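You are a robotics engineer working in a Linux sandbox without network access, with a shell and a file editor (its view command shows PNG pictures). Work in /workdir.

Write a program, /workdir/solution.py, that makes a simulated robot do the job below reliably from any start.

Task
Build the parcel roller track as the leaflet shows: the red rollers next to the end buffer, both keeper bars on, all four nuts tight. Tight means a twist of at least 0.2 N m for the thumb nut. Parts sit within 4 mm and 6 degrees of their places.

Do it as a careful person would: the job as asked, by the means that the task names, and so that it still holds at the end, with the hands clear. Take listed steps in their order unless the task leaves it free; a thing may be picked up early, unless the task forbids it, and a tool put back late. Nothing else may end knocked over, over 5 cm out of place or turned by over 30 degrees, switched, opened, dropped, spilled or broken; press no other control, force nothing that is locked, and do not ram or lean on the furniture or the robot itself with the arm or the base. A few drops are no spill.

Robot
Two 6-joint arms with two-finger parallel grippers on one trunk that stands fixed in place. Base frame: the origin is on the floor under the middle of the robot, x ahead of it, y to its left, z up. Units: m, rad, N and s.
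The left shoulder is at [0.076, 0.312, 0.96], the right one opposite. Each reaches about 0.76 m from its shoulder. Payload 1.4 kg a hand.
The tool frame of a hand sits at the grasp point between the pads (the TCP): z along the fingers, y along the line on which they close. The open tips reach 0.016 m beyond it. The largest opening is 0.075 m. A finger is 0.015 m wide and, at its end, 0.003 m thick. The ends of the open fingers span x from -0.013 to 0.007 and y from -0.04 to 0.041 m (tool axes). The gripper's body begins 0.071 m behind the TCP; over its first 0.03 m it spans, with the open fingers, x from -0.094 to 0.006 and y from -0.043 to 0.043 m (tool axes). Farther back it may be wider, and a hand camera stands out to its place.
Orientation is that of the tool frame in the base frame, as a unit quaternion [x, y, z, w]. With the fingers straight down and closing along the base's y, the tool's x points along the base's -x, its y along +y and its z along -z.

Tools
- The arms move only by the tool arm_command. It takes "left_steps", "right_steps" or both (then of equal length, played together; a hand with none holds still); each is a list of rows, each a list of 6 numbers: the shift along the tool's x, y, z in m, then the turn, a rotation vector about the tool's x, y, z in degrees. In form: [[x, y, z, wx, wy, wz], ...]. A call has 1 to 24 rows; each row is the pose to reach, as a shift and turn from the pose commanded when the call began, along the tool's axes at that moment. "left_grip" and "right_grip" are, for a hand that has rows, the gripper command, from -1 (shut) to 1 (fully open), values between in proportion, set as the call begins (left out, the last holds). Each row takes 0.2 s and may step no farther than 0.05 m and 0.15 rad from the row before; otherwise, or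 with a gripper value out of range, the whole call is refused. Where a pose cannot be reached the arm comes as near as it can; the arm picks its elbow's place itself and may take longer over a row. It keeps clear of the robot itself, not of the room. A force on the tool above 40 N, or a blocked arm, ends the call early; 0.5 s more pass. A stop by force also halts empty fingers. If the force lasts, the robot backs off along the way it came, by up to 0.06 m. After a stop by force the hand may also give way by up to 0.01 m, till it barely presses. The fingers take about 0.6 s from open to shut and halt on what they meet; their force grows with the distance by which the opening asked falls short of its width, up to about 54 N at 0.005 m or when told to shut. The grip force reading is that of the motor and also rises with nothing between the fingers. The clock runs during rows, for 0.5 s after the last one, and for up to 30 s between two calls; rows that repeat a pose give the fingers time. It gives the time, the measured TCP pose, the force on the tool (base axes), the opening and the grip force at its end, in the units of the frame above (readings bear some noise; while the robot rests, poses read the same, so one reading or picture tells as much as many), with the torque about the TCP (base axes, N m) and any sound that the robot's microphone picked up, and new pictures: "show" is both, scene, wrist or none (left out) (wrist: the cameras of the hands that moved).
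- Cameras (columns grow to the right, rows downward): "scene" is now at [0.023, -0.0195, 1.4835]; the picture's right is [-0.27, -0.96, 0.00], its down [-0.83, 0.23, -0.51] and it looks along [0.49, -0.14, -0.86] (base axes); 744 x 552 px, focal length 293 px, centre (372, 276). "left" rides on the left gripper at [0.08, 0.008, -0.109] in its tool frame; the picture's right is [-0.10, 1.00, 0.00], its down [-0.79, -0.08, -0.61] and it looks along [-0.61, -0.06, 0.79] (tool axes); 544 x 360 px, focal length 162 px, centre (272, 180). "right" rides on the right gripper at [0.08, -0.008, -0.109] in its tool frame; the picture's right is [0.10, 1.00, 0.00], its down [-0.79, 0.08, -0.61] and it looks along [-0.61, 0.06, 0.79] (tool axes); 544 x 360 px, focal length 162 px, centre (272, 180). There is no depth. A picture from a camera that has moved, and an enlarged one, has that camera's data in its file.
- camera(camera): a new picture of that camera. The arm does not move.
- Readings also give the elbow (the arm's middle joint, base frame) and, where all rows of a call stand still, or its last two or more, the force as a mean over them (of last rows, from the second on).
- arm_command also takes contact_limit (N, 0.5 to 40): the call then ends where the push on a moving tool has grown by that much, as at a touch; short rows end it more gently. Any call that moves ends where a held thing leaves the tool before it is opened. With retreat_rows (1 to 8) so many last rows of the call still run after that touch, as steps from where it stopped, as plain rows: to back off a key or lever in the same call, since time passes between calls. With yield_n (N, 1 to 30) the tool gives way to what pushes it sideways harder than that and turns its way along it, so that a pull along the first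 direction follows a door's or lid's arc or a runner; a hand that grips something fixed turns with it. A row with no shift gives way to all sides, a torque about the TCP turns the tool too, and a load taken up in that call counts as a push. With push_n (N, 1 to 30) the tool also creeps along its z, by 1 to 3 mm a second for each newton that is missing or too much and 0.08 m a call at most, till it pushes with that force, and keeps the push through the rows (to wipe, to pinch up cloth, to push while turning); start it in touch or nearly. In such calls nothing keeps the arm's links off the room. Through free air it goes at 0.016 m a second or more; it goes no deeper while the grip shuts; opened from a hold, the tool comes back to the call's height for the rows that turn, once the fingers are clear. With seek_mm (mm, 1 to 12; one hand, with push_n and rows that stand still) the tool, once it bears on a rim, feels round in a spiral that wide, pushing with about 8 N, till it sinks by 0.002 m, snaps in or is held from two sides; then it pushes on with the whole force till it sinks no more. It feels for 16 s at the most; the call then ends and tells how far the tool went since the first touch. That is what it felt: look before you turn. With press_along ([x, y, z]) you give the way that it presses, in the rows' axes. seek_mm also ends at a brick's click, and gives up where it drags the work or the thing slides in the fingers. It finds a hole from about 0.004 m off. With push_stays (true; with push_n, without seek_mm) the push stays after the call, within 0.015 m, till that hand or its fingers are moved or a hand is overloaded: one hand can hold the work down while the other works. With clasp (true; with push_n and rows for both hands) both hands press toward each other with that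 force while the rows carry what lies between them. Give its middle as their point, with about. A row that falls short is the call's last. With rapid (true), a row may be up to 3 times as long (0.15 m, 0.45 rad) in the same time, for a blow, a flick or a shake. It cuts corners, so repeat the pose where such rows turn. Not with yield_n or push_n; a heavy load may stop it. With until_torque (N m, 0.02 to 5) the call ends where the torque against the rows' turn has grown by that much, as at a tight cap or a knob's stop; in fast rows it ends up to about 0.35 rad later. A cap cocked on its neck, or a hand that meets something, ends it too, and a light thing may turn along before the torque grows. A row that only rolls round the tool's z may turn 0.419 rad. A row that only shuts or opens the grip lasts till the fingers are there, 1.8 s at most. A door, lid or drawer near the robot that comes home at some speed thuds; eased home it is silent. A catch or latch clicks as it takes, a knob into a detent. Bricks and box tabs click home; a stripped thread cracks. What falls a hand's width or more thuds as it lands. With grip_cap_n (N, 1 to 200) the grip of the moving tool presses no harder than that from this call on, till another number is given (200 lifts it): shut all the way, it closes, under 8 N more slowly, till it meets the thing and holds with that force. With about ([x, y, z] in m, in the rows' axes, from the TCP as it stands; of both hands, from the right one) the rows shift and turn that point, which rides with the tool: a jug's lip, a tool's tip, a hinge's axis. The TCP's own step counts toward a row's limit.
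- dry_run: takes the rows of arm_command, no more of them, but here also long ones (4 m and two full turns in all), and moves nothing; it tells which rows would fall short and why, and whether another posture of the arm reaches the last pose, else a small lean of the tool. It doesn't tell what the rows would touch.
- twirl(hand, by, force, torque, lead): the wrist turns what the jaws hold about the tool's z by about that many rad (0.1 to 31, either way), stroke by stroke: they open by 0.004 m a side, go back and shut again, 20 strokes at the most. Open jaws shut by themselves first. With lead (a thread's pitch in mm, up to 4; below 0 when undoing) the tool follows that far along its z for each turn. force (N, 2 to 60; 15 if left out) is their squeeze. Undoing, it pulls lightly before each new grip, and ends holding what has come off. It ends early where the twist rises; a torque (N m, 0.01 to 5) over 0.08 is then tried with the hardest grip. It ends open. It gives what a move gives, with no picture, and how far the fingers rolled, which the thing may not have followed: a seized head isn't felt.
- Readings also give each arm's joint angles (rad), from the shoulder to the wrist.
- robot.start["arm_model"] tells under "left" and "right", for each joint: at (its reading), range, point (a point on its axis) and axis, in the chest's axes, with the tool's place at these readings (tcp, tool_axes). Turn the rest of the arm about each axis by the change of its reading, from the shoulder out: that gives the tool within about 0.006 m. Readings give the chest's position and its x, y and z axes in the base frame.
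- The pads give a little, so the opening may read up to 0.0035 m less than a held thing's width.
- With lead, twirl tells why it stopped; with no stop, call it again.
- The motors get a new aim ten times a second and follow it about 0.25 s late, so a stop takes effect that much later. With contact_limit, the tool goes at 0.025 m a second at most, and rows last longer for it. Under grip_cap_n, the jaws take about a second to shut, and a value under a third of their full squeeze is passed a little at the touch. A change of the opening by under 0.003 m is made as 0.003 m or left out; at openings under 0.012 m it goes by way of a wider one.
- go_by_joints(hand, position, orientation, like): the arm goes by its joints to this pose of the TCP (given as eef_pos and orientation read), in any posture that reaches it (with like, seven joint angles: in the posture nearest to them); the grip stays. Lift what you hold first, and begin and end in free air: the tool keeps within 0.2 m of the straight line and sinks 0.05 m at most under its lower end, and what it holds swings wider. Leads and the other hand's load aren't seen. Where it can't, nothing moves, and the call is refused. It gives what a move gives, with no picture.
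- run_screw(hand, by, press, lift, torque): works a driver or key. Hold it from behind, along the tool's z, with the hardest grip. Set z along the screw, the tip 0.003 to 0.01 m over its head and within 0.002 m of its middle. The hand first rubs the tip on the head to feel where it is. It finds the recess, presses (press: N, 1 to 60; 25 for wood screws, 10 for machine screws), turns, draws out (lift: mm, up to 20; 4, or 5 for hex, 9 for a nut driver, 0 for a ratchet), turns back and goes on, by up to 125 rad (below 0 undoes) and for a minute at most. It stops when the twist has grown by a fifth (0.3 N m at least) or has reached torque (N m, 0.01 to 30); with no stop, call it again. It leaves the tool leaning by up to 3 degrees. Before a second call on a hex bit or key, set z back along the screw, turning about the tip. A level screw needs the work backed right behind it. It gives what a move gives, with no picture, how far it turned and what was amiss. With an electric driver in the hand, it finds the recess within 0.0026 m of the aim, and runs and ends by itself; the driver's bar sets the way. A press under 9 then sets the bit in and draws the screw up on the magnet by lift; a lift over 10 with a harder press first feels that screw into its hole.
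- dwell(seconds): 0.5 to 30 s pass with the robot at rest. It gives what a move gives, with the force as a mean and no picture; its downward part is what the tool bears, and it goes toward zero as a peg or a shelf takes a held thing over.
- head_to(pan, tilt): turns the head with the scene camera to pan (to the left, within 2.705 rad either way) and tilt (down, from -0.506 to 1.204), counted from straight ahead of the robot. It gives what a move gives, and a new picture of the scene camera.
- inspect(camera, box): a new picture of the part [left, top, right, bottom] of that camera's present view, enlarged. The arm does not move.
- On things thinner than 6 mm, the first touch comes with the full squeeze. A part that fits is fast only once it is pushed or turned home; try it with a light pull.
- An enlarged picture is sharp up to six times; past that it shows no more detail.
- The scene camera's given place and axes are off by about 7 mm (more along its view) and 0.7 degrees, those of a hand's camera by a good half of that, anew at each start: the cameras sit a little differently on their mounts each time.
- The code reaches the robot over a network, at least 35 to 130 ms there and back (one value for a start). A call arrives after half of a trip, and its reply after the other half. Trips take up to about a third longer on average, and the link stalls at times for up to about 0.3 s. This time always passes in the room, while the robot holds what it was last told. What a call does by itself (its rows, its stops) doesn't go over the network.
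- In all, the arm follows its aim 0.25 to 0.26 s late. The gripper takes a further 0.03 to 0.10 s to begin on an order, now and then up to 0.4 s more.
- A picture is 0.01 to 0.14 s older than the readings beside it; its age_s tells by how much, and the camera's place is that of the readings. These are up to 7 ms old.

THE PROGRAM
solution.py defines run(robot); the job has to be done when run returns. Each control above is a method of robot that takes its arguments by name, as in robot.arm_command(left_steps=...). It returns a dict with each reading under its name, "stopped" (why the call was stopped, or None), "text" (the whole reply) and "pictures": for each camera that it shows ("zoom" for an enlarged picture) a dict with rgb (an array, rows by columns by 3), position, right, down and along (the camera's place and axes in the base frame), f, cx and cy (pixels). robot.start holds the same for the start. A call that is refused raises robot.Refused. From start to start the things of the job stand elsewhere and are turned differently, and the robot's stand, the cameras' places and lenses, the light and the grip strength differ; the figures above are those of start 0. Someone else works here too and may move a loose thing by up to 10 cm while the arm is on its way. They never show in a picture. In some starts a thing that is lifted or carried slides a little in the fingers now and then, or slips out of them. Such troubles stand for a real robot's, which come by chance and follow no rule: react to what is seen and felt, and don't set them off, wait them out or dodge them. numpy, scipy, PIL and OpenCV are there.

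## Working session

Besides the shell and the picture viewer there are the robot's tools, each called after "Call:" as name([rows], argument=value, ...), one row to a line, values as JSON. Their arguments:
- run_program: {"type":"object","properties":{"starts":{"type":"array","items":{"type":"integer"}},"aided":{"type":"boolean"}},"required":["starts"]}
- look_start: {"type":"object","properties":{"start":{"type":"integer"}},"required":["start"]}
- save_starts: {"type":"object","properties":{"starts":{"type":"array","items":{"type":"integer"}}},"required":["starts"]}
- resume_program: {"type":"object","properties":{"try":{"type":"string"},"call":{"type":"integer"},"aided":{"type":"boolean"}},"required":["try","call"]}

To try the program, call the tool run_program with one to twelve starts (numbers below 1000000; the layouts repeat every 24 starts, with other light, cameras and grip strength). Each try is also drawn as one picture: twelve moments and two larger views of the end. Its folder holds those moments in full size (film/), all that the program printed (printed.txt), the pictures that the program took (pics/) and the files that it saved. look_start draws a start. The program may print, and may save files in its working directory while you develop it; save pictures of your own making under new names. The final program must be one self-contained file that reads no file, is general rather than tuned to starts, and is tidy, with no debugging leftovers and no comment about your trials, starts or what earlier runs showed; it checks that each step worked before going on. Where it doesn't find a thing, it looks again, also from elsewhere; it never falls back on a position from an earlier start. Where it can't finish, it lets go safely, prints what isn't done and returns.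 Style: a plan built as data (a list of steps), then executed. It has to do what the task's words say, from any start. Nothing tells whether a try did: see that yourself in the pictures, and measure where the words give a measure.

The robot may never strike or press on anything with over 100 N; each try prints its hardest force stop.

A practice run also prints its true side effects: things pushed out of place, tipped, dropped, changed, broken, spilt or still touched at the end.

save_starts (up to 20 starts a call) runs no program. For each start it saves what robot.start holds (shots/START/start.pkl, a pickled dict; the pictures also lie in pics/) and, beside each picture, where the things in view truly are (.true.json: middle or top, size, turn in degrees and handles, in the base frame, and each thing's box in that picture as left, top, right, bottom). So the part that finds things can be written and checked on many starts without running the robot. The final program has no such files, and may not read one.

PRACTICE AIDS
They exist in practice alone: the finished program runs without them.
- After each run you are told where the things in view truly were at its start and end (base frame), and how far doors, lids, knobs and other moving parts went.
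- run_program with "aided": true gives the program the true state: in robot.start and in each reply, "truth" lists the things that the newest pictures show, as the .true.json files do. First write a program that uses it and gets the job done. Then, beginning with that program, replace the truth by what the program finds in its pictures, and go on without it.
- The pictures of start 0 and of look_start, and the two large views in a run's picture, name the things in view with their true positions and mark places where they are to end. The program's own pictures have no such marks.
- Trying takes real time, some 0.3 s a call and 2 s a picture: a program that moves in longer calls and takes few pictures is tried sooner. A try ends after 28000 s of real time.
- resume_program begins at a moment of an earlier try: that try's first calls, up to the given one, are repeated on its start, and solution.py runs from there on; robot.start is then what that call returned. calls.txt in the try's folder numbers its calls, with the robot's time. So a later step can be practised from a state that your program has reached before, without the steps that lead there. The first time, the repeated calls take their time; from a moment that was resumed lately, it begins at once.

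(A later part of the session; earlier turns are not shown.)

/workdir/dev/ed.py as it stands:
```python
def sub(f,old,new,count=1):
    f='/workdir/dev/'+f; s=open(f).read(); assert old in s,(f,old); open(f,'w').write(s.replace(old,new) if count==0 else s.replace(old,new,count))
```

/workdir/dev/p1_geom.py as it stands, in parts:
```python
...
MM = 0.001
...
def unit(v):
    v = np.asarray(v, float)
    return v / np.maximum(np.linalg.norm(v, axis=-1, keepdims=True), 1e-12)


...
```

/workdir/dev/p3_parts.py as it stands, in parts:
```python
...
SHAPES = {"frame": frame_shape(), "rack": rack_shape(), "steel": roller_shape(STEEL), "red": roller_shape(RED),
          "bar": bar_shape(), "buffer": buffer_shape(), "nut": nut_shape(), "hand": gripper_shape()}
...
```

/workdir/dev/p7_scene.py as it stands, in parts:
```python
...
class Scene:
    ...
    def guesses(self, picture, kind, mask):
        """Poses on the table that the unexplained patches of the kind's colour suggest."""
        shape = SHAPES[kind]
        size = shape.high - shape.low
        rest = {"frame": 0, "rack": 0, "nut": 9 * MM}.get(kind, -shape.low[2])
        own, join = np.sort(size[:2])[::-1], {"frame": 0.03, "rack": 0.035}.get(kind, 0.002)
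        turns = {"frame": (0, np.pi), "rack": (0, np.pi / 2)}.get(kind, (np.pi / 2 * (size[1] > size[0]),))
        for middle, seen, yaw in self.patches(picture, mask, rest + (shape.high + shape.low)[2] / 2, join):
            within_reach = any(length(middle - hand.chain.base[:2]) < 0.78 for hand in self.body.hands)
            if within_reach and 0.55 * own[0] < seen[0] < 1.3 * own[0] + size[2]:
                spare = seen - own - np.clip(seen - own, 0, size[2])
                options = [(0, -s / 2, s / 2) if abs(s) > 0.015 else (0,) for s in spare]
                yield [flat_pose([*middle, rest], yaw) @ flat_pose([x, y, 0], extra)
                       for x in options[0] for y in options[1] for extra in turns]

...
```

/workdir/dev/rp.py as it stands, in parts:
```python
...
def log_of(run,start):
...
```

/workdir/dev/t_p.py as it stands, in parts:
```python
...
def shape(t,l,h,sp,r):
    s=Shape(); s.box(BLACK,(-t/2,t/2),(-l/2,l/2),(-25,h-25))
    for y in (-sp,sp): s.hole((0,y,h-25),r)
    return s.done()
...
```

```bash
cd /workdir && for s in 27 29 34; do echo == $s; grep -n -A28 "MARK clear the table" runs/024_start$s/trace.txt | cut -c1-260; done; ls runs/024_start27
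```

```text
== 27
74: 159  216.3 MARK clear the table before the frame
75- 159  216.3   pull needed 0.055
76- 159  216.3 take nut(0.384 -0.351 0.749 130) right tilt 10
77- 161  220.9   look r[  0.3   0.9   2.6  -0.1   0.2  -0.1] frame 97/134 rack 90/109[ -1.6  -0.1  -0.0   0.0  -0.0  -0.1] bar 229/230 bar 219/221 nut 62/65
78- 163  223.9   taken [ -0.6  -0.7  -0.2  -0.2   0.1   0.0] 0.0252
79- 166  226.8   look r[  0.3   0.2   0.0  -0.0   0.1   0.0] frame 93/128 rack 84/99 bar 196/199 bar 199/200 nut 46/58[ -2.4   0.3   2.4   0.2   1.8  -0.0]
80- 171  231.8   let go nut [  1.0  -0.4  -1.5  -0.1  -0.3   0.3] F [ 0.6 -0.1  0.9]
81- 174  234.1   look r[ -0.6  -1.0  -0.4   0.1   0.1  -0.2] frame 83/123 rack 82/101 bar 198/202 bar 202/204 nut 5/63
82- 174  234.1 TROUBLE the nut is not where it was (5 of 63 edge points)
83- 174  234.1 MARK free hands
84- 178  238.6 survey missing ['nut'] frame(0.534 -0.103 0.740 -90) rack(0.553 0.222 0.740 94) rack(0.547 -0.474 0.740 98) bar(0.411 -0.077 0.748 93) bar(0.355 -0.101 0.748 88) buffer(0.684 -0.257 0.765 138) nut(0.340 -0.446 0.749 121) nut(0.408 0.247 0.749 31
85- 178  238.6   pull needed 0.055
86- 178  238.6 MARK near keeper bar
87- 178  238.6 take bar(0.411 -0.077 0.748 93) left tilt 0 right tilt 0
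88- 181  247.5   look l[ -0.3  -1.8   1.0  -0.7  -0.2   0.4] r[ -1.1   1.1  -1.3   0.4  -0.5  -0.4] frame 478/552 rack 140/141 rack 0/0 bar 248/248 bar 136/142
89- 183  250.9   taken [ -0.1  -0.0  -1.9  -0.2  -0.3  -0.1] 0.0157 [  0.3   0.0  -0.8   0.2   0.0   0.1] 0.0157
90- 187  254.2   look l[  0.2   0.1  -0.8  -0.0  -0.3  -0.0] r[ -0.2  -0.4   0.1   0.0  -0.0   0.3] frame 393/466 rack 148/151 rack 0/0 bar 72/85[ -0.1   1.4   0.4  -0.2  -0.1  -0.4] bar 195/199
91- 188  255.9   miss  -0.1   0.4  37.5 F [-6.1  3.4 -1.3] |  -0.5   0.1  37.4 F [-0.7  0.  -0.5]
92- 190  255.9   look l[ -0.1  -0.6   0.2  -0.1   0.1  -0.2] r[ -0.2  -0.3   0.0  -0.0  -0.0  -0.1] frame 401/479 rack 152/157 rack 0/0 bar 66/80[ -0.7  -0.5  -0.4   0.1  -0.4   0.1] bar 193/199
93- 191  257.8   miss   2.0  -1.7  30.8 F [-0.6  0.9 -0.9] |   1.0  -0.6  32.7 F [-0.5  0.5 -0.2]
94- 193  259.7   miss   0.2   0.2  41.4 F [-2.2  0.1 -1.6] |   0.2   0.6  40.8 F [ 6.6  1.6 -0.3]
95- 195  259.7   look l[  0.2   0.4  -0.6   0.1   0.0   0.0] r[ -0.5  -0.1  -0.8   0.1   0.0   0.0] frame 392/471 rack 152/157 rack 0/0 bar 68/81[ -0.3  -0.3  -0.3   0.1  -0.2   0.0] bar 196/201
96- 196  261.5   miss   1.8  -0.7  36.4 F [ 2.9 -3.   0.1] |   0.3  -0.4  35.1 F [0.2 0.2 0.3]
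97- 198  263.6   miss   0.8   0.1  40.9 F [ 1.8 -0.7 -1.1] |   0.0   0.1  39.8 F [-4.5 -0.9 -0.4]
98- 200  263.6   look l[ -0.4   0.5  -0.0   0.1   0.0   0.1] r[  0.5   0.8   0.3   0.0  -0.1   0.0] frame 394/471 rack 148/153 rack 0/0 bar 73/87[  0.1  -0.1  -0.1   0.2  -0.0   0.0] bar 198/202
99- 201  265.4   miss   0.9   0.0  35.3 F [ 0.5  0.4 -0.3] |   0.5   1.0  35.3 F [ 0.  -1.4  0.4]
100- 202  266.6   miss  -0.6  -0.0  20.8 F [-6.3  5.4 -0.3] |   0.8  -1.6  22.3 F [-4.5 -1.5 -0.1]
101- 202  266.6   miss  -0.6  -0.0  20.8 F [-6.3  5.4 -0.3] |   0.8  -1.6  22.3 F [-4.5 -1.5 -0.1]
102- 203  272.1   miss   0.4  -0.6   5.9 F [ 2.  -0.6  0.8] |   1.0   0.2   6.8 F [-1.  -0.1 -1.1]
== 29
74: 163  216.3 MARK clear the table before the frame
75- 163  216.3   pull needed 0.060
76- 163  216.3 take nut(0.376 -0.364 0.748 137) right tilt 10
77- 165  219.8   look r[  0.5   2.7   2.5  -0.2   0.1   0.1] frame 104/141 rack 107/114[ -1.5   0.4  -0.0   0.0   0.0  -0.0] bar 244/246 bar 243/245 nut 55/57
78- 167  222.6   taken [ -0.0  -0.0  -0.7   0.0  -0.1  -0.2] 0.0255
79- 170  226.1   look r[  0.2  -0.1  -0.8  -0.1  -0.1  -0.1] frame 112/151 rack 70/77 bar 161/166 bar 139/140 nut 34/48[ -1.0   0.2   0.2   0.5   1.5  -0.1]
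80- 173  229.4   let go nut [ -0.4   0.5  -2.7   0.1  -0.2   0.1] F [ 0.9 -0.1  0.4]
81- 176  231.6   look r[ -0.4  -0.5  -0.5   0.1  -0.1   0.0] frame 105/143 rack 86/96 bar 170/172 bar 148/148 nut 9/56
82- 176  231.6 TROUBLE the nut is not where it was (9 of 56 edge points)
83- 176  231.6 MARK free hands
84- 180  235.9 survey missing [] frame(0.548 -0.123 0.739 -90) rack(0.554 0.239 0.739 114) rack(0.527 -0.472 0.739 -95) bar(0.414 -0.112 0.747 91) bar(0.356 -0.122 0.747 87) buffer(0.661 -0.241 0.764 178) nut(0.367 -0.417 0.748 130) nut(0.402 -0.456 0.748 130)
85- 180  235.9   pull needed 0.060
86- 180  235.9 MARK near keeper bar
87- 180  235.9 take bar(0.414 -0.112 0.747 91) left tilt 0 right tilt 0
88- 183  244.6   look l[  0.3  -0.1   0.1  -0.3  -0.9   0.3] r[  0.1   0.5  -0.8   0.3  -1.0  -0.2] frame 487/576 rack 93/94 rack 88/90 bar 210/210 bar 131/138
89- 185  248.0   taken [  1.3   0.0  -0.9   0.2  -0.3  -0.1] 0.0157 [ -0.2  -0.0   0.3   0.1  -0.1   0.4] 0.0157
90- 189  251.2   look l[ -1.1  -1.7  -0.6   0.1  -0.1  -0.2] r[ -0.7  -0.2  -0.1  -0.0  -0.0   0.0] frame 398/461 rack 54/70 rack 99/101 bar 72/83[ -0.7   0.1   0.7   0.1  -0.3  -0.0] bar 202/207
91- 190  252.8   miss  -1.6  -0.3  38.5 F [ 0.9 -1.5 -1.4] |   0.8  -0.6  38.6 F [ 3.6  1.1 -0.1]
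92- 192  252.8   look l[ -0.2  -0.4   0.1   0.1   0.2  -0.0] r[ -0.4   0.1  -0.4  -0.2  -0.1   0.2] frame 388/459 rack 58/76 rack 93/94 bar 77/83[ -0.1  -0.0  -0.5   0.0  -0.2   0.0] bar 206/209
93- 193  254.4   miss   0.9  -0.5  32.0 F [-1.1  0.1  0.6] |  -0.2   0.4  32.1 F [-0.5 -1.5  0.4]
94- 194  255.4   miss   0.2  -0.2  20.6 F [ 0.6 -0.2  1.3] |   0.2   0.1  21.6 F [0.2 0.5 0.3]
95- 194  255.4   miss   0.2  -0.2  20.6 F [ 0.6 -0.2  1.3] |   0.2   0.1  21.6 F [0.2 0.5 0.3]
96- 195  260.8   miss   0.6  -0.8  13.7 F [-1.  -1.1  2.9] |   0.9  -0.2  15.5 F [-1.7 -0.8  5.8]
97- 196  266.2   miss   0.6  -0.7  12.9 F [ 0.8 -2.3  7.5] |   0.8  -0.8  14.9 F [-3.1 -0.3 11.4]
98- 199  267.4   look l[  1.4  -0.1  -0.3  -0.3  -0.2   0.0] r[  0.6   0.9  -0.2   0.1  -0.2   0.1] frame 422/481 rack 63/87 rack 119/125 bar 76/82[  0.2  -0.8  -0.0  -0.1   0.1   0.3] bar 216/220
99- 199  267.4   miss   0.5   0.2  15.6 F [-4.1  1.  -1.9] |   0.6   0.2  16.4 F [ 0.9 -1.2 -1.2]
100- 200  273.8   miss   2.3  -1.1   7.5 F [ 6.1 -4.2 -1.5] |  -0.1   0.6   6.3 F [0.2 0.1 0. ]
101- 201  279.2   miss   1.1  -2.3  -2.0 F [ 1.7 -1.6  0.7] |   1.0   0.1  -0.4 F [ 2.3 -0.8  2.4]
102- 201  279.2   let go bar [  1.1  -2.3  -2.0  -0.5  -0.1  -0.1] F [ 1.7 -1.6  0.7] [  1.0   0.1  -0.4   0.0  -0.2   0.2] F [ 2.3 -0.8  2.4]
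== 34
74: 157  208.4 MARK clear the table before the frame
75- 157  208.4   pull needed 0.050
76- 157  208.4 take nut(0.429 -0.253 0.749 142) right tilt 30
77- 159  211.7   look r[  0.3  -0.9   2.2   0.0   0.2  -0.1] frame 125/160 rack 96/113[ -1.8   0.4  -0.0  -0.0  -0.0  -0.1] bar 228/231 bar 86/87 nut 58/58
78- 161  214.4   taken [ -0.2  -0.2  -0.2   0.3   0.0   0.2] 0.0255
79- 164  217.5   look r[ -0.3   0.2   0.3   0.0   0.0   0.0] frame 123/163 rack 92/109 bar 207/208 bar 78/79 nut 54/63[ -1.1  -0.2   1.2   0.4   1.2  -0.2]
80- 169  222.2   let go nut [ -0.4   0.3  -3.0  -0.0  -0.2  -0.0] F [-0.3 -0.5  0.6]
81- 172  224.4   look r[  0.1  -0.9  -0.9  -0.1   0.1  -0.2] frame 112/152 rack 90/110 bar 210/210 bar 96/96 nut 3/54
82- 172  224.4 TROUBLE the nut is not where it was (3 of 54 edge points)
83- 172  224.4 MARK free hands
84- 176  229.1 survey missing [] frame(0.529 -0.005 0.740 -90) rack(0.597 -0.380 0.740 -103) rack(0.527 0.326 0.740 -94) bar(0.410 -0.007 0.748 92) bar(0.351 0.035 0.748 90) buffer(0.688 -0.171 0.765 -145) nut(0.408 0.314 0.749 42) nut(0.419 -0.280 0.749 169) 
85- 176  229.1   pull needed 0.055
86- 176  229.1 MARK near keeper bar
87- 176  229.1 take bar(0.410 -0.007 0.748 92) left tilt 0 right tilt 20
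88- 179  238.7   look l[  0.1  -0.8   0.9  -0.6  -0.8   0.4] r[ -0.4   0.9  -0.9  -0.8  -0.3  -0.2] frame 465/566 rack 0/0 rack 120/124 bar 183/196 bar 168/189
89- 181  241.9   taken [ -0.4  -0.0  -0.2  -0.3  -0.1  -0.1] 0.0156 [  1.0   0.0  -0.1   0.1   0.2   0.1] 0.0156
90- 185  244.8   look l[  0.0  -1.6  -0.7   0.2   0.2  -0.2] r[ -1.5  -0.3  -0.0  -0.1  -0.1  -0.1] frame 471/556 rack 0/0 rack 165/172 bar 63/85[ -0.4   0.2   1.0   0.1  -0.4   0.1] bar 223/233
91- 186  246.7   miss   0.9   1.0  37.1 F [ 4.5 -1.4  0.4] |  -1.0   1.4  36.9 F [-3.9 -1.1 -1.1]
92- 188  246.7   look l[ -0.3  -0.1  -0.2   0.0  -0.0  -0.1] r[  0.3  -0.4   0.0  -0.0  -0.0   0.0] frame 490/570 rack 0/0 rack 178/187 bar 67/87[  0.7   0.3   0.1  -0.4   0.3  -0.0] bar 222/229
93- 189  248.5   miss  -0.4   0.9  32.6 F [ 0.1 -0.6  0. ] |  -0.2   0.0  32.1 F [-4.3 -0.2 -0.4]
94- 190  249.4   miss   0.3   0.5  21.5 F [-0.1 -0.7 -2.4] |   0.7  -0.1  22.1 F [ 2.7 -0.3  2. ]
95- 190  249.4   miss   0.3   0.5  21.5 F [-0.1 -0.7 -2.4] |   0.7  -0.1  22.1 F [ 2.7 -0.3  2. ]
96- 191  254.8   miss   1.1  -0.5   4.7 F [ 0.5 -0.3  0. ] |  -0.4  -0.8   4.7 F [ 0.3  0.2 -0.2]
97- 192  260.1   miss   0.4  -0.7  -1.3 F [ 0.3 -1.1 -0.7] |   0.4  -0.6  -0.0 F [ 0.2 -0.6  1.8]
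98- 192  260.1   let go bar [  0.4  -0.7  -1.3  -0.2  -0.2  -0.2] F [ 0.3 -1.1 -0.7] [  0.4  -0.6  -0.0  -0.2  -0.1  -0.2] F [ 0.2 -0.6  1.8]
99- 196  262.4   look l[  0.8   1.4  -0.1  -0.1  -0.0   0.3] r[ -0.3   0.8  -0.6   0.0   0.1  -0.0] frame 459/537 rack 0/0 rack 180/191 bar 110/127 bar 212/220
100- 196  262.4 MARK draw the frame within reach
101- 196  262.4   pull needed 0.055
102- 196  262.4 take bar(0.454 0.009 0.793 90) left tilt 20 right tilt 20
calls.txt
film
film.png
log.pkl
pics
printed.txt
solution.py
state_0.pkl
state_115.pkl
state_129.pkl
state_145.pkl
state_159.pkl
state_174.pkl
state_178.pkl
state_208.pkl
state_21.pkl
state_229.pkl
state_235.pkl
state_236.pkl
state_237.pkl
state_238.pkl
state_3.pkl
state_55.pkl
state_68.pkl
state_82.pkl
state_99.pkl
trace.txt
```

```bash
cd /workdir/dev && export OMP_NUM_THREADS=1 OPENBLAS_NUM_THREADS=1 && MAG=1.4 python3 rp.py 24:34:163 24:34:171 24:27:165 24:27:173 2>&1 | cut -c1-250; sed -n 160,176p ../runs/024_start34/calls.txt | cut -c1-300
```

```text
 164    0.0   look r[ -0.3   0.2   0.3   0.0   0.0   0.0] frame 123/163 rack 92/109 bar 207/208 bar 78/79 nut 54/63[ -1.1  -0.2   1.2   0.4   1.2  -0.2]
 172    0.0   look r[  0.1  -0.9  -0.9  -0.1   0.1  -0.2] frame 112/152 rack 90/110 bar 210/210 bar 96/96 nut 3/54
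 166    0.0   look r[  0.3   0.2   0.0  -0.0   0.1   0.0] frame 93/128 rack 84/99 bar 196/199 bar 199/200 nut 46/58[ -2.4   0.3   2.4   0.2   1.8  -0.0]
 174    0.0   look r[ -0.6  -1.0  -0.4   0.1   0.1  -0.2] frame 83/123 rack 82/101 bar 198/202 bar 202/204 nut 5/63
160 213.5 s arm_command
161 214.4 s arm_command
162 215.7 s arm_command
163 217.5 s arm_command
164 217.6 s camera
165 218.8 s arm_command
166 219.6 s arm_command
167 220.5 s arm_command
168 221.3 s arm_command
169 222.2 s arm_command
170 223.2 s arm_command
171 224.4 s arm_command
172 224.4 s camera
173 225.6 s arm_command
174 226.7 s arm_command
175 229.1 s arm_command
176 229.1 s inspect
```

View /tmp/m.png

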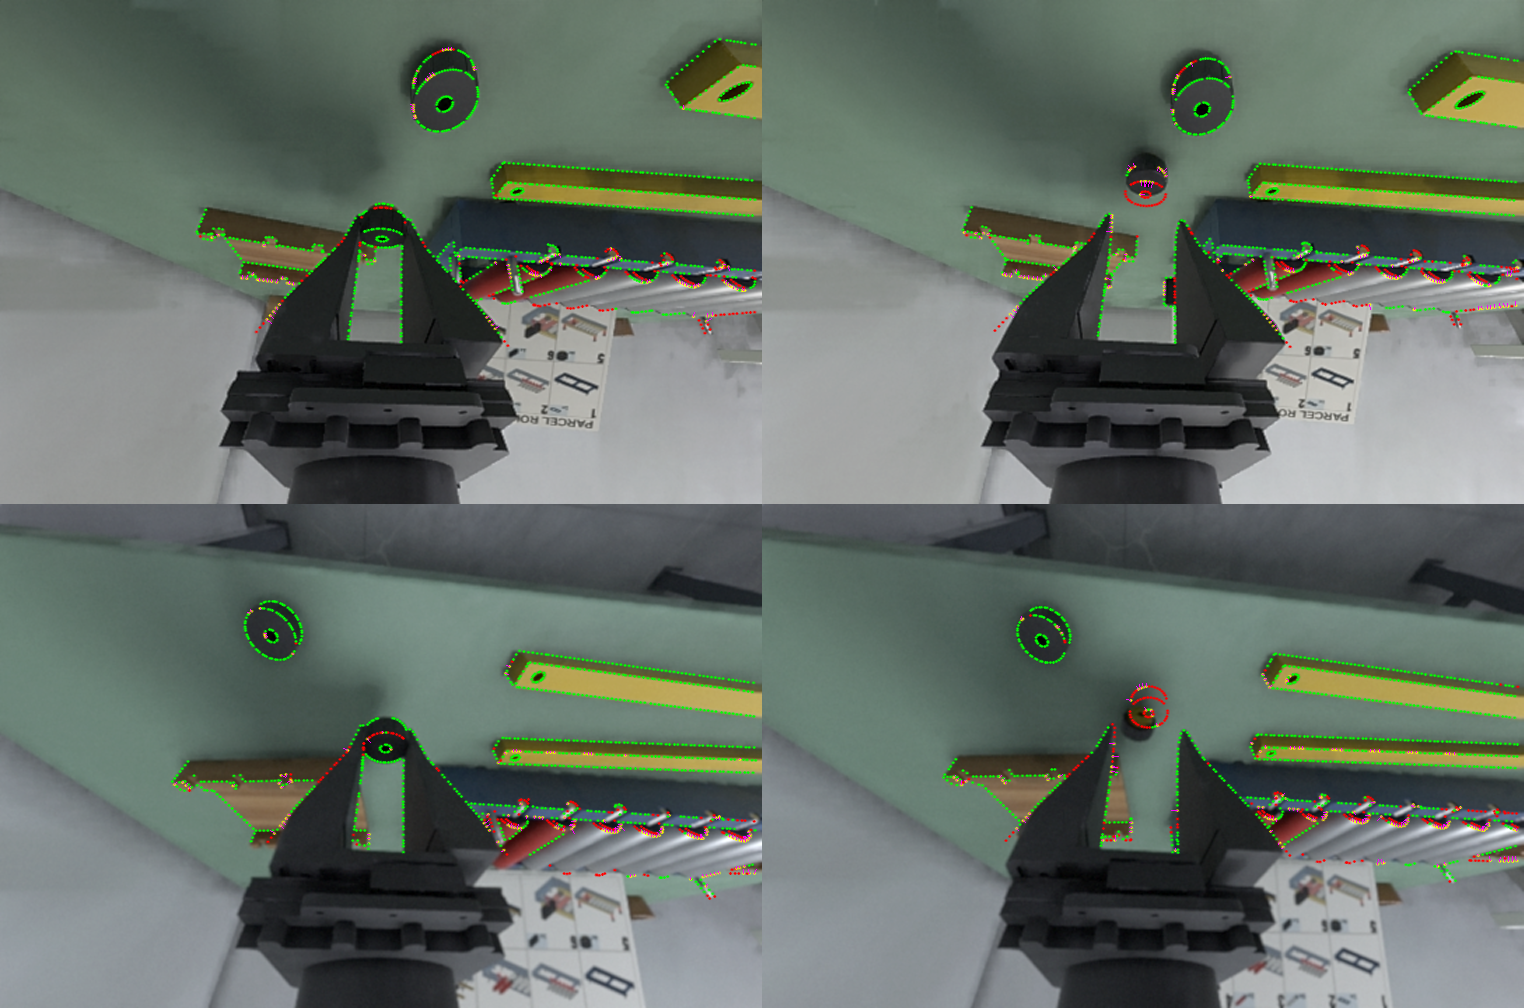

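```bash
cd /workdir/dev && export OMP_NUM_THREADS=1 OPENBLAS_NUM_THREADS=1 && cat p2_shape.py p1_geom.py p5_arm.py lib.py && python3 -c "
from lib import *
for k,s in SHAPES.items(): print(k,s.low*1000,s.high*1000, s.points.min(0)*1000, s.points.max(0)*1000)"
```

```text
# ---------------------------------------------------------------- shapes

TABLE, BLUE, YELLOW, WOOD, RED, STEEL, BLACK, HOLE, HAND, NOT_HAND = range(10)


class Shape:
    """A rigid thing made of convex blocks and round pieces, with points along its edges (sizes given in mm)."""

    SPACING = 1.5 * MM
    FACES = 10

    def __init__(self, ribbed=False):
        self.ribbed = ribbed        # its round pieces have no clean outline
        self.planes, self.block_colours, self.rounds, self.holes = [], [], [], []
        self.points, self.tangents, self.corners = [], [], []

    def line(self, a, b):
        n = max(1, int(length(b - a) / self.SPACING))
        self.points.append(a + np.outer((np.arange(n) + 0.5) / n, b - a))
        self.tangents.append(np.tile(unit(b - a), (n, 1)))

    def circle(self, centre, axis, radius):
        e1 = unit(np.cross(axis, EX if abs(axis[0]) < 0.9 else EY))
        e2 = np.cross(axis, e1)
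        a = np.linspace(0, 2 * np.pi, max(24, int(radius * 2 * np.pi / MM)), endpoint=False)[:, None]
        self.points.append(centre + radius * (np.cos(a) * e1 + np.sin(a) * e2))
        self.tangents.append(np.cos(a) * e2 - np.sin(a) * e1)

    def block(self, colour, near, far, edges_above=-np.inf):
        """The convex body between two matching polygons; edges that lie wholly below edges_above are not used."""
        near, far = np.array(near, float) * MM, np.array(far, float) * MM
        n, middle = len(near), (near.mean(0) + far.mean(0)) / 2
        faces = [near[:3], far[:3]] + [np.array([near[i], near[(i + 1) % n], far[i]]) for i in range(n)]
        planes = []
        for a, b, c in faces:
            normal = unit(np.cross(b - a, c - a))
            normal *= np.sign(normal @ (a - middle))
            planes.append(np.r_[normal, normal @ a])
        self.planes.append(planes + planes[:1] * (self.FACES - len(planes)))
        self.block_colours.append(colour)
        self.corners += [near, far]
        for i in range(n):
            for a, b in ((near[i], near[i - 1]), (far[i], far[i - 1]), (near[i], far[i])):
                if max(a[2], b[2]) > edges_above * MM:
                    self.line(a, b)

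    def wall(self, colour, outline, y, edges_above=-np.inf):
        """An outline in x and z, drawn out from y[0] to y[1]."""
        self.block(colour, *([(x, side, z) for x, z in outline] for side in y), edges_above)

    def box(self, colour, x, y, z, edges_above=-np.inf):
        self.wall(colour, [(x[0], z[0]), (x[1], z[0]), (x[1], z[1]), (x[0], z[1])], y, edges_above)

    def round(self, colour, a, b, radius, end_radius=None, rims=(True, True)):
        a, b = np.array(a, float) * MM, np.array(b, float) * MM
        radii = radius * MM, (end_radius or radius) * MM
        self.rounds.append((a, b, *radii, colour))
        self.corners += [np.array([p + s * max(radii) for p in (a, b) for s in (-1, 1)])]
        for centre, r, wanted in zip((a, b), radii, rims):
            if wanted:
                self.circle(centre, unit(b - a), r)

    def hole(self, centre, radius):
        """The mouth of a hole along z."""
        self.holes.append((np.array(centre, float) * MM, radius * MM))
        self.circle(self.holes[-1][0], EZ, radius * MM)

    def done(self):
        self.planes = np.array(self.planes).reshape(-1, self.FACES, 4)
        self.block_colours = np.array(self.block_colours, int)
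        self.points, self.tangents = np.vstack(self.points), np.vstack(self.tangents)
        corners = np.vstack(self.corners)
        self.low, self.high = corners.min(0), corners.max(0)
        return self

    def edges(self, eye):
        """Points and tangents of all edges, with the outlines of the round pieces as seen from eye."""
        points, tangents = [self.points], [self.tangents]
        for a, b, r0, r1, _ in () if self.ribbed else self.rounds:
            axis = unit(b - a)
            out = eye - a - axis * ((eye - a) @ axis)
            along = (eye - a) @ axis / length(b - a)
            cos = (r0 + (r1 - r0) * along) / max(length(out), 1e-9)
            n = int(length(b - a) / self.SPACING)
            if abs(cos) < 1 and n:
                for side in (-1, 1):
                    radial = unit(out) * cos + side * np.cross(axis, unit(out)) * np.sqrt(1 - cos ** 2)
                    p, q = a + r0 * radial, b + r1 * radial
                    points.append(p + np.outer((np.arange(n) + 0.5) / n, q - p))
                    tangents.append(np.tile(unit(q - p), (n, 1)))
        return np.vstack(points), np.vstack(tangents)

    def cast(self, eye, rays):
        """Where the rays from eye first meet the shape: distance, colour and normal."""
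        depth, colour, normal = np.full(len(rays), np.inf), np.zeros(len(rays), int), np.zeros((len(rays), 3))
        safe = np.where(np.abs(rays) < 1e-9, 1e-9, rays)
        t0, t1 = (self.low - eye) / safe, (self.high - eye) / safe
        near = np.flatnonzero(np.maximum(np.minimum(t0, t1).max(1), 0) <= np.maximum(t0, t1).min(1) + 1e-6)
        if not len(near):
            return depth, colour, normal
        d, rows = rays[near], np.arange(len(near))

        def keep(t, c, n):
            better = t < depth[near]
            i = near[better]
            depth[i], colour[i], normal[i] = t[better], np.broadcast_to(c, t.shape)[better], n[better]

        if len(self.planes):
            normals = self.planes[..., :3].transpose(1, 0, 2)
            room = (self.planes[..., 3] - self.planes[..., :3] @ eye).T[:, None, :].astype(np.float32)
            speed = (d @ normals.transpose(0, 2, 1)).astype(np.float32)
            t = room / np.where(np.abs(speed) < 1e-9, 1e-9, speed)
            entries = np.where(speed <= -1e-9, t, -np.inf)
            enter, leave = entries.max(0), np.where(speed > -1e-9, t, np.inf).min(0)
            enter = np.where((enter < leave) & (enter > 0), enter, np.inf)
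            block = enter.argmin(1)
            keep(enter[rows, block], self.block_colours[block], normals[entries[:, rows, block].argmax(0), block])
        for a, b, r0, r1, c in self.rounds:
            axis, size, o = unit(b - a), length(b - a), eye - a
            slope, oa, da = (r1 - r0) / size, o @ axis, d @ axis
            oc, dc, r = o - oa * axis, d - np.outer(da, axis), r0 + slope * oa
            qa, qb, qc = (dc ** 2).sum(1) - (slope * da) ** 2, dc @ oc - r * slope * da, oc @ oc - r ** 2
            disc = qb ** 2 - qa * qc
            t = (-qb - np.sqrt(np.maximum(disc, 0))) / np.where(np.abs(qa) < 1e-12, 1e-12, qa)
            h = oa + t * da
            keep(np.where((disc > 0) & (t > 0) & (h >= 0) & (h <= size), t, np.inf), c,
                 unit(unit(oc + t[:, None] * dc) - slope * axis))
            if not 0 <= oa <= size:
                level, radius, facing = (0, r0, -axis) if oa < 0 else (size, r1, axis)
                t = (level - oa) / np.where(np.abs(da) < 1e-9, 1e-9, da)
                inside = np.linalg.norm(oc + t[:, None] * dc, axis=1) < radius
                keep(np.where(inside & (t > 0), t, np.inf), c, np.tile(facing, (len(d), 1)))
        hit = near[np.isfinite(depth[near])]
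        for centre, radius in self.holes:
            spot = eye + rays[hit] * depth[hit, None] - centre
            colour[hit[(np.hypot(spot[:, 0], spot[:, 1]) < radius) & (np.abs(spot[:, 2]) < 0.2 * MM)]] = HOLE
        return depth, colour, normal

    def distance(self, points):
        """About how far each point is outside the shape (below 0: inside)."""
        best = np.full(len(points), np.inf)
        if len(self.planes):
            best = (self.planes[..., :3] @ points.T - self.planes[..., 3:]).max(1).min(0)
        for a, b, r0, r1, _ in self.rounds:
            along = (points - a) @ unit(b - a)
            out = np.linalg.norm(points - a - np.outer(along, unit(b - a)), axis=1) - max(r0, r1)
            best = np.minimum(best, np.maximum(out, np.maximum(-along, along - length(b - a))))
        return best

    def comb(self, colour, x, y, z, slots, slot_width, slot_floor, bevel):
        """A rail along x with bevelled slots across its top."""
        self.box(colour, x, y, (z[0], slot_floor), z[0])
        ends = [x[0]] + [s + side * slot_width / 2 for s in slots for side in (-1, 1)] + [x[1]]
        for a, b in zip(ends[::2], ends[1::2]):
            rise = [(b, z[1])] if b == x[1] else [(b, z[1] - bevel[1]), (b - bevel[0], z[1])]
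            fall = [(a, z[1])] if a == x[0] else [(a + bevel[0], z[1]), (a, z[1] - bevel[1])]
            self.wall(colour, [(a, slot_floor), (b, slot_floor)] + rise + fall, y, slot_floor)

from itertools import product

import cv2
import numpy as np
from scipy.spatial.transform import Rotation

MM = 0.001
DEG = np.pi / 180
EX, EY, EZ = np.eye(3)
HANDS = ("left", "right")


# ---------------------------------------------------------------- rigid motions (4 x 4 matrices)

def unit(v):
    v = np.asarray(v, float)
    return v / np.maximum(np.linalg.norm(v, axis=-1, keepdims=True), 1e-12)


def turn(rotvec):
    return Rotation.from_rotvec(rotvec).as_matrix()


def turn_of(R):
    return Rotation.from_matrix(R[:3, :3]).as_rotvec()


def pose(p=(0, 0, 0), R=np.eye(3)):
    T = np.eye(4)
    T[:3, :3], T[:3, 3] = R[:3, :3], p
    return T


def flat_pose(p, yaw):
    return pose(p, turn(EZ * yaw))


def inv(T):
    return pose(-T[:3, :3].T @ T[:3, 3], T[:3, :3].T)


def apply(T, points):
    return np.asarray(points, float) @ T[:3, :3].T + T[:3, 3]


def shifted(T, shift):
    return pose(T[:3, 3] + shift, T)


def nudged(T, step):
    """T shifted by step[:3] and turned about its own origin by step[3:], both in the outer axes."""
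    return pose(T[:3, 3] + step[:3], turn(step[3:]) @ T[:3, :3])


def gap(A, B):
    """The step that takes pose A to pose B."""
    return np.r_[B[:3, 3] - A[:3, 3], turn_of(B[:3, :3] @ A[:3, :3].T)]


def yaw_of(T):
    return np.arctan2(T[1, 0], T[0, 0])


def wrap(angle, period=2 * np.pi):
    return (angle + period / 2) % period - period / 2


def length(v):
    return float(np.linalg.norm(v))



# ---------------------------------------------------------------- an arm's kinematics

def skew(v):
    return np.array([[0, -v[2], v[1]], [v[2], 0, -v[0]], [-v[1], v[0], 0]])


class Chain:
    """Forward and inverse kinematics from the arm model that the robot gives at the start."""

    STRAIGHT = np.array([0, 1, 0, 0, 1, 0]) * np.pi / 2     # the arm points ahead, level

    def __init__(self, start, side):
        model = start["arm_model"][side]
        chest = pose(start["chest position"], np.array(start["chest axes"]).T)
        self.joints = [i for i, (low, high) in enumerate(model["range"]) if high > low]
        self.rest = np.array(model["at"])[self.joints]
        self.low, self.high = np.array(model["range"])[self.joints].T
        self.points = apply(chest, model["point"])[self.joints]
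        self.axes = unit(np.array(model["axis"])[self.joints] @ chest[:3, :3].T)
        self.tool = chest @ pose(model["tcp"], Rotation.from_matrix(np.array(model["tool_axes"]).T).as_matrix())
        self.tool, self.points, self.axes = self.posture(self.STRAIGHT)
        self.rest = self.STRAIGHT
        self.base, self.shoulder, elbow, self.wrist, yaw_point, roll_point = self.points
        self.crossing = np.array([yaw_point[0], self.base[1], roll_point[2]])
        self.sense = np.round((self.axes * [EZ, EY, EY, EY, EZ, EX]).sum(1))
        self.upper, self.lower = (complex(*v[::2]) for v in (elbow - self.shoulder, self.wrist - elbow))

    def posture(self, q):
        """The tool's pose, and each joint's point and axis."""
        R, t, points, axes = np.eye(3), np.zeros(3), [], []
        for point, axis, spin in zip(self.points, self.axes, turn(self.axes * (q - self.rest)[:, None])):
            points.append(R @ point + t)
            axes.append(R @ axis)
            R = R @ spin
            t = points[-1] - R @ point
        return pose(t, R) @ self.tool, np.array(points), np.array(axes)

    def jacobian(self, q):
        T, points, axes = self.posture(q)
        return np.vstack([np.cross(axes, T[:3, 3] - points).T, axes.T])

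    def solve(self, T):
        """The joint angles for a tool pose, and the room left (m of reach; 10 degrees of a joint count as 0.03)."""
        moved = T @ inv(self.tool)
        crossing = apply(moved, self.crossing)
        swing = np.arctan2(*(crossing - self.base)[1::-1])
        R = turn(-EZ * swing) @ moved[:3, :3]
        pitch, roll = np.arctan2(-R[2, 0], R[0, 0]), np.arctan2(-R[1, 2], R[1, 1])
        side = np.arcsin(np.clip(R[1, 0], -1, 1))
        out = length((crossing - self.base)[:2]) - (self.shoulder - self.base)[0]
        span = complex(out, crossing[2] - self.shoulder[2])
        span -= complex(*(self.crossing - self.wrist)[::2]) * np.exp(-1j * pitch)
        a, b = abs(self.upper), abs(self.lower)
        bend = np.arccos(np.clip((abs(span) ** 2 - a * a - b * b) / (2 * a * b), -1, 1))
        lift = np.angle(span / (a + b * np.exp(-1j * bend)))
        shoulder, elbow = np.angle(self.upper) - lift, bend + np.angle(self.lower / self.upper)
        q = self.STRAIGHT + self.sense * [swing, shoulder, elbow, pitch - shoulder - elbow, side, roll]
        return q, min(a + b - abs(span), 0.17 * np.minimum(q - self.low, self.high - q).min())
import glob as _g, os as _o
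for _f in sorted(_g.glob(_o.path.dirname(_o.path.abspath(__file__))+'/p[0-9a]_*.py')):
    exec(compile(open(_f).read(),_f,'exec'))
np.set_printoptions(precision=4,suppress=True,linewidth=170)
import pickle
def load(n,name='log.pkl'):
    return pickle.load(open(_g.glob(f'/workdir/runs/{n:03d}_*/{name}')[0],'rb'))
def overlay(picture,things,mag=2,reach=4,wanted=None):
    placed=picture.place(things)
    owner,local,X,across,be,af,sg=visible_edges(picture,placed,[i for i,t in enumerate(things) if (t in wanted if wanted else t.kind not in('hand','finger'))],1)
    im=cv2.resize(np.clip((picture.rgb/255)**0.8*255,0,255).astype(np.uint8),None,fx=mag,fy=mag,interpolation=cv2.INTER_CUBIC)
    if len(owner):
        px=picture.project(X); found,ok=find_edges(picture,px,across,be,af,sg,1,reach)
        for p,f,o in zip(px,found,ok):
            c=(255,0,0) if not o else (0,255,0) if length(p-f)<1 else (255,255,0)
            cv2.circle(im,tuple(((p*mag-0.5)*16).astype(int)),12,c,-1,cv2.LINE_AA,4)
            if o and length(p-f)>=1: cv2.line(im,tuple((p*mag).astype(int)),tuple((f*mag).astype(int)),(255,0,255))
    return im
from mont import montage
def loads(n,s): return pickle.load(open(f'/workdir/runs/{n:03d}_start{s}/log.pkl','rb'))
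frame [-214.  -83.    4.] [214.   83.   76.4] [-214.      -83.        4.7619] [214.  83.  45.]
rack [-84. -83.   0.] [84. 83. 28.] [-84.   -83.     0.75] [84. 83. 28.]
steel [-14.1 -85.5 -14.1] [14.1 85.5 14.1] [-14.1 -81.7 -14.1] [14.1 81.7 14.1]
red [-14.1 -85.5 -14.1] [14.1 85.5 14.1] [-14.1 -81.7 -14.1] [14.1 81.7 14.1]
bar [-198.   -8.   -8.] [198.   8.   8.] [-198.   -8.   -8.] [198.   8.   8.]
buffer [-10.7 -50.  -25. ] [10.7 50.  25. ] [-10.7 -50.  -25. ] [10.7 50.  25. ]
nut [-13.1 -13.1 -18.2] [13.1 13.1 22.1] [-13.0904 -13.1     -9.    ] [13.0904 13.1     9.    ]
hand [ -96.  -50. -250.] [ 93.  50. -61.] [ -96.  -50. -210.] [ 87.0359  50.     -64.    ]
```

```bash
cd /workdir/dev && export OMP_NUM_THREADS=1 OPENBLAS_NUM_THREADS=1 && cat > /tmp/e.py <<'EOF'
from ed import sub
sub('p2_shape.py',"""        self.corners += [np.array([p + s * max(radii) for p in (a, b) for s in (-1, 1)])]
""","""        spread = max(radii) * np.sqrt(1 - unit(b - a) ** 2)
        self.corners += [np.array([p + s * spread for p in (a, b) for s in (-1, 1)])]
""")
sub('p7_scene.py',"""        rest = {"frame": 0, "rack": 0, "nut": 9 * MM}.get(kind, -shape.low[2])
""","""        rest = 0 if kind == "frame" else -shape.low[2]
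""")
EOF
PYTHONPATH=. python3 /tmp/e.py; awk '$1>=440' ../runs/024_start33/trace.txt | cut -c1-330 | head -60; cat ../runs/024_start33/printed.txt | cut -c1-250
```

```text
 447  716.7   look r[  0.2   0.9  -0.1  -0.1   0.1   0.3] frame 128/176 bar 66/69 rack 145/148 bar 15/33 nut 50/56
 465  776.3   look r[ -0.3  -1.1  -0.4  -0.1   0.0  -0.3] frame 125/171 bar 64/67 rack 147/151 bar 16/33 nut 43/55
 482  836.2   look r[  0.1   0.2   0.3   0.0  -0.1  -0.0] frame 128/175 bar 64/67 rack 145/147 bar 17/27 nut 38/55
 484  839.1 STOP stopped in row 3 (right hand): the torque grew by the amount asked; the commanded pose is now the measured one
 488  841.8   look r[  0.1  -0.0   0.1  -0.0   0.3   0.0] frame 172/249 bar 65/69 rack 126/128 bar 59/155 nut 133/192
 492  846.0   twist True 0.51 asked 0.50 h 0.4
 494  848.3 MARK thumb nut 3 on and tight
 494  848.3 take nut(0.348 0.114 0.749 180) right tilt 30
 496  853.5   look r[ -0.4  -0.5  -0.5   0.1   0.0  -0.2] frame 89/96 bar 50/73 rack 37/43 bar 119/121 nut 49/49
 498  856.3   taken [ -0.8  -0.0  -1.6  -0.2   0.3  -0.3] 0.0259
 501  861.6   look r[ -0.7  -0.6   0.3   0.3  -0.0   0.2] frame 35/71[  0.4   1.5   0.0   0.0  -0.0  -0.1] bar 54/118 rack 96/144 bar 122/131 nut 41/53[ -1.2  -0.1   1.0   0.5   0.7  -0.3]
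 502  863.2   miss   0.2  -0.0  19.7 F [-7.9 -3.3 -0.8]
 504  863.2   look r[ -0.6   0.6   0.3  -0.1  -0.2   0.1] frame 39/84 bar 102/186 rack 283/336 bar 116/127 nut 180/195[  0.3   0.1  -0.6  -0.4  -1.2   0.2]
 505  865.6   miss  -1.3  -0.8  14.3 F [9.5 3.8 0. ]
 507  867.6   miss   1.2   0.7  26.9 F [-4.9 -3.2 -0.9]
 509  867.6   look r[  1.0  -1.5  -1.0   0.1   0.2  -0.2] frame 42/86 bar 96/176 rack 281/328 bar 117/129 nut 172/192[ -0.0  -0.0   0.0  -0.1   0.0   0.1]
 510  869.7   miss   0.1  -1.2  14.0 F [3.4 0.3 0.2]
 511  870.6   miss   0.4  -0.4  12.0 F [5.4 0.8 6. ]
 513  872.6   miss   0.5  -0.7  24.6 F [1.7 1.8 0.6]
 515  872.6   look r[ -0.4  -0.3  -0.6  -0.1  -0.1   0.0] frame 50/93 bar 102/184 rack 286/338 bar 119/129 nut 182/196[  0.0   0.0  -0.0  -0.1  -0.0   0.1]
 516  874.6   miss  -0.5  -1.0  16.4 F [ 2.4  1.  -0.6]
 517  875.6   miss   3.1   1.0  13.5 F [-0.7  0.3  1.2]
 519  877.9   miss   0.8  -1.0  25.4 F [ 7.6  2.9 -0.2]
 521  877.9   look r[ -0.4  -0.6  -1.9  -0.1   0.1   0.0] frame 31/79 bar 110/176 rack 289/333 bar 118/127 nut 180/196[ -0.0   0.0   0.0  -0.1  -0.0   0.0]
 522  879.9   miss   0.6  -1.0  17.7 F [ 0.1 -0.3  0.7]
 523  881.0   miss  -0.2   0.4   8.9 F [-7.6 -3.9  0.3]
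 523  881.0   let go nut 
 526  883.3   look r[  0.3   1.4   1.8   0.2   0.1   0.0] frame 43/70 bar 95/130 rack 87/134 bar 103/113 nut 6/63
 526  883.3 TROUBLE the nut is not where it was (6 of 63 edge points)
 526  883.3 MARK free hands
 530  890.9 survey missing ['nut'] frame(0.438 -0.218 0.740 -90) rack(0.578 0.168 0.740 116) rack(0.554 -0.546 0.740 98) buffer(0.677 -0.311 0.765 177) nut(0.439 0.053 0.749 2) | load ste red ste ste ste ste red ste bar bar nut nut
 530  890.9 take nut(0.439 0.053 0.749 2) right tilt 35
 532  900.7   look r[  0.2   0.2   0.6   0.1   0.7   0.2] frame 106/139 bar 77/150 bar 79/95 rack 108/123 nut 47/47
 534  903.6   taken [  0.7  -0.0  -1.1  -0.0  -0.3   0.0] 0.0259
 537  908.7   look r[ -0.5   0.3  -0.3  -0.0  -0.5  -0.0] frame 42/67 bar 63/119 bar 111/122 rack 91/137 nut 43/51[ -1.2   0.2   2.2   0.1   1.7  -0.1]
 538  910.3   miss  -1.6  -0.7  20.5 F [-0.9 -0.5  0.3]
 540  910.3   look r[ -0.1   0.5   0.9  -0.4  -0.3   0.0] frame 46/87 bar 96/179 bar 110/122 rack 250/300 nut 198/207[  1.3  -0.2  -2.1  -0.2  -1.6   0.1]
 541  912.2   miss  -1.1  -1.8  16.0 F [-2.6 -2.  -0.8]
 543  914.1   miss   0.8  -0.3  25.8 F [ 0.  -0.9  0.2]
 545  914.1   look r[  1.0  -1.8  -0.4   0.1   0.0  -0.2] frame 45/87 bar 100/171 bar 111/122 rack 250/301 nut 198/207[  0.0   0.0   0.0   0.0   0.0  -0.0]
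 546  916.2   miss   2.0   1.7  22.7 F [3.1 0.9 0.5]
 548  918.0   miss  -0.0   0.8  28.4 F [-1.3 -0.2  0.6]
 550  918.0   look r[  0.0   0.1   0.4   0.1   0.0  -0.0] frame 45/85 bar 90/155 bar 110/120 rack 243/293 nut 198/207[  0.0   0.0  -0.0  -0.0  -0.0   0.0]
 551  920.2   miss   0.1   0.1  16.5 F [-4.3 -1.7  0.1]
 552  921.2   miss  -0.4  -0.1   6.0 F [ 1.1 -0.8  1.9]
 552  921.2   let go nut 
 555  923.1   look r[ -0.7   0.3  -1.4  -0.1   0.1   0.1] frame 47/67 bar 79/125 bar 104/115 rack 75/126 nut 47/57
 560  932.4   look r[ -0.2   1.6   1.5   0.5   0.5   0.1] frame 83/140 bar 119/134 bar 0/7 rack 223/227 nut 47/54
 562  937.2   look r[  0.6  -0.6   0.1  -0.2  -0.6  -0.0] frame 46/64 bar 83/116 bar 99/111 rack 102/153 nut 52/58
 576  976.0   look r[ -0.7   0.2   0.0  -0.2  -0.1   0.0] frame 43/66 bar 86/126 bar 104/112 rack 82/135 nut 46/54
 593 1026.3   look r[  0.3  -0.1   0.2   0.1  -0.1  -0.1] frame 45/73 bar 89/126 bar 103/112 rack 84/140 nut 46/58
 610 1076.5   look r[ -0.1   0.4   0.2   0.0   0.0   0.0] frame 44/69 bar 95/126 bar 100/110 rack 87/135 nut 48/60
 631 1128.2   look r[ -0.1  -0.0  -0.0   0.0   0.0   0.0] frame 46/70 bar 92/125 bar 104/112 rack 85/134 nut 45/54
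 633 1133.0 STOP stopped in row 5 (right hand): the torque grew by the amount asked; the commanded pose is now the measured one
 637 1136.0   look r[ -0.3  -0.3  -0.1  -0.3  -0.0  -0.0] frame 49/85 bar 129/211 bar 102/110 rack 327/383 nut 184/220
 645 1144.2   twist True 0.59 asked 0.49 h 0.4
 647 1146.4 MARK thumb nut 4 on and tight
 647 1146.4 TROUBLE the right hand reaches no nut
 647 1146.4 MARK free hands
 649 1150.6 survey missing ['nut'] frame(0.438 -0.218 0.740 -90) rack(0.578 0.168 0.740 116) rack(0.554 -0.546 0.740 98) buffer(0.677 -0.311 0.765 177) | load ste red ste ste ste ste red ste bar bar nut nut nut
clear the table before the frame: the nut is not where it was (2 of 61 edge points)
clear the table before the frame: the nut is not where it was (5 of 58 edge points)
thumb nut 3 on and tight: the nut is not where it was (6 of 63 edge points)
thumb nut 4 on and tight: the right hand reaches no nut
thumb nut 4 on and tight: the right hand reaches no nut
thumb nut 4 on and tight: the right hand reaches no nut
thumb nut 4 on and tight: the right hand reaches no nut
thumb nut 4 on and tight: the right hand reaches no nut
Not done: thumb nut 4 on and tight; end buffer; check the track
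```

```bash
cd /workdir/dev && export OMP_NUM_THREADS=1 OPENBLAS_NUM_THREADS=1 && MAG=1.4 python3 rp.py 24:33:519 24:33:525 24:33:548 2>&1 | cut -c1-250; python3 - <<'EOF'
from rp import *
L=log_of(24,33)
for c in range(519,531):
    e=L['log'][c-1]; r=e['reply']; print(c,e['name'],r.get('right_eef_pos'),r.get('right_force'),r.get('right_opening'),r.get('sound'),[v['file'].split('/')[-1] for v in r['pictures'].values()])
EOF
```

```text
 521    0.0   look r[ -0.4  -0.6  -1.9  -0.1   0.1   0.0] frame 31/79 bar 110/176 rack 289/333 bar 118/127 nut 180/196[ -0.0   0.0   0.0  -0.1  -0.0   0.0]
 526    0.0   look r[  0.3   1.4   1.8   0.2   0.1   0.0] frame 43/70 bar 95/130 rack 87/134 bar 103/113 nut 6/63
 550    0.0   look r[  0.0   0.1   0.4   0.1   0.0  -0.0] frame 45/85 bar 90/155 bar 110/120 rack 243/293 nut 198/207[  0.0   0.0  -0.0  -0.0  -0.0   0.0]
519 arm_command [0.5176, -0.0053, 0.8519] [7.6, 2.9, -0.2] 0.0256 None []
520 camera None None None None ['573_right.png']
521 inspect None None None None ['574_zoom.png']
522 arm_command [0.5176, -0.0047, 0.8462] [0.1, -0.3, 0.7] 0.0256 None []
523 arm_command [0.5169, -0.0032, 0.8374] [-7.6, -3.9, 0.3] 0.0256 None []
524 arm_command [0.5177, -0.0034, 0.8367] [-1.3, -0.4, -1.6] 0.0397 None []
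525 arm_command [0.5189, -0.004, 0.8341] [6.2, 3.1, 0.1] 0.0397 None []
526 camera None None None None ['579_right.png']
527 arm_command [0.5187, -0.004, 0.8336] [2.5, 1.0, 1.1] 0.0397 None []
528 arm_command [0.5155, -0.0065, 0.8665] [-1.4, -1.6, -0.8] 0.0397 None []
529 arm_command [0.252, -0.4685, 0.9875] [1.8, 0.0, -0.2] 0.0397 None []
530 inspect None None None None ['584_zoom.png']
```

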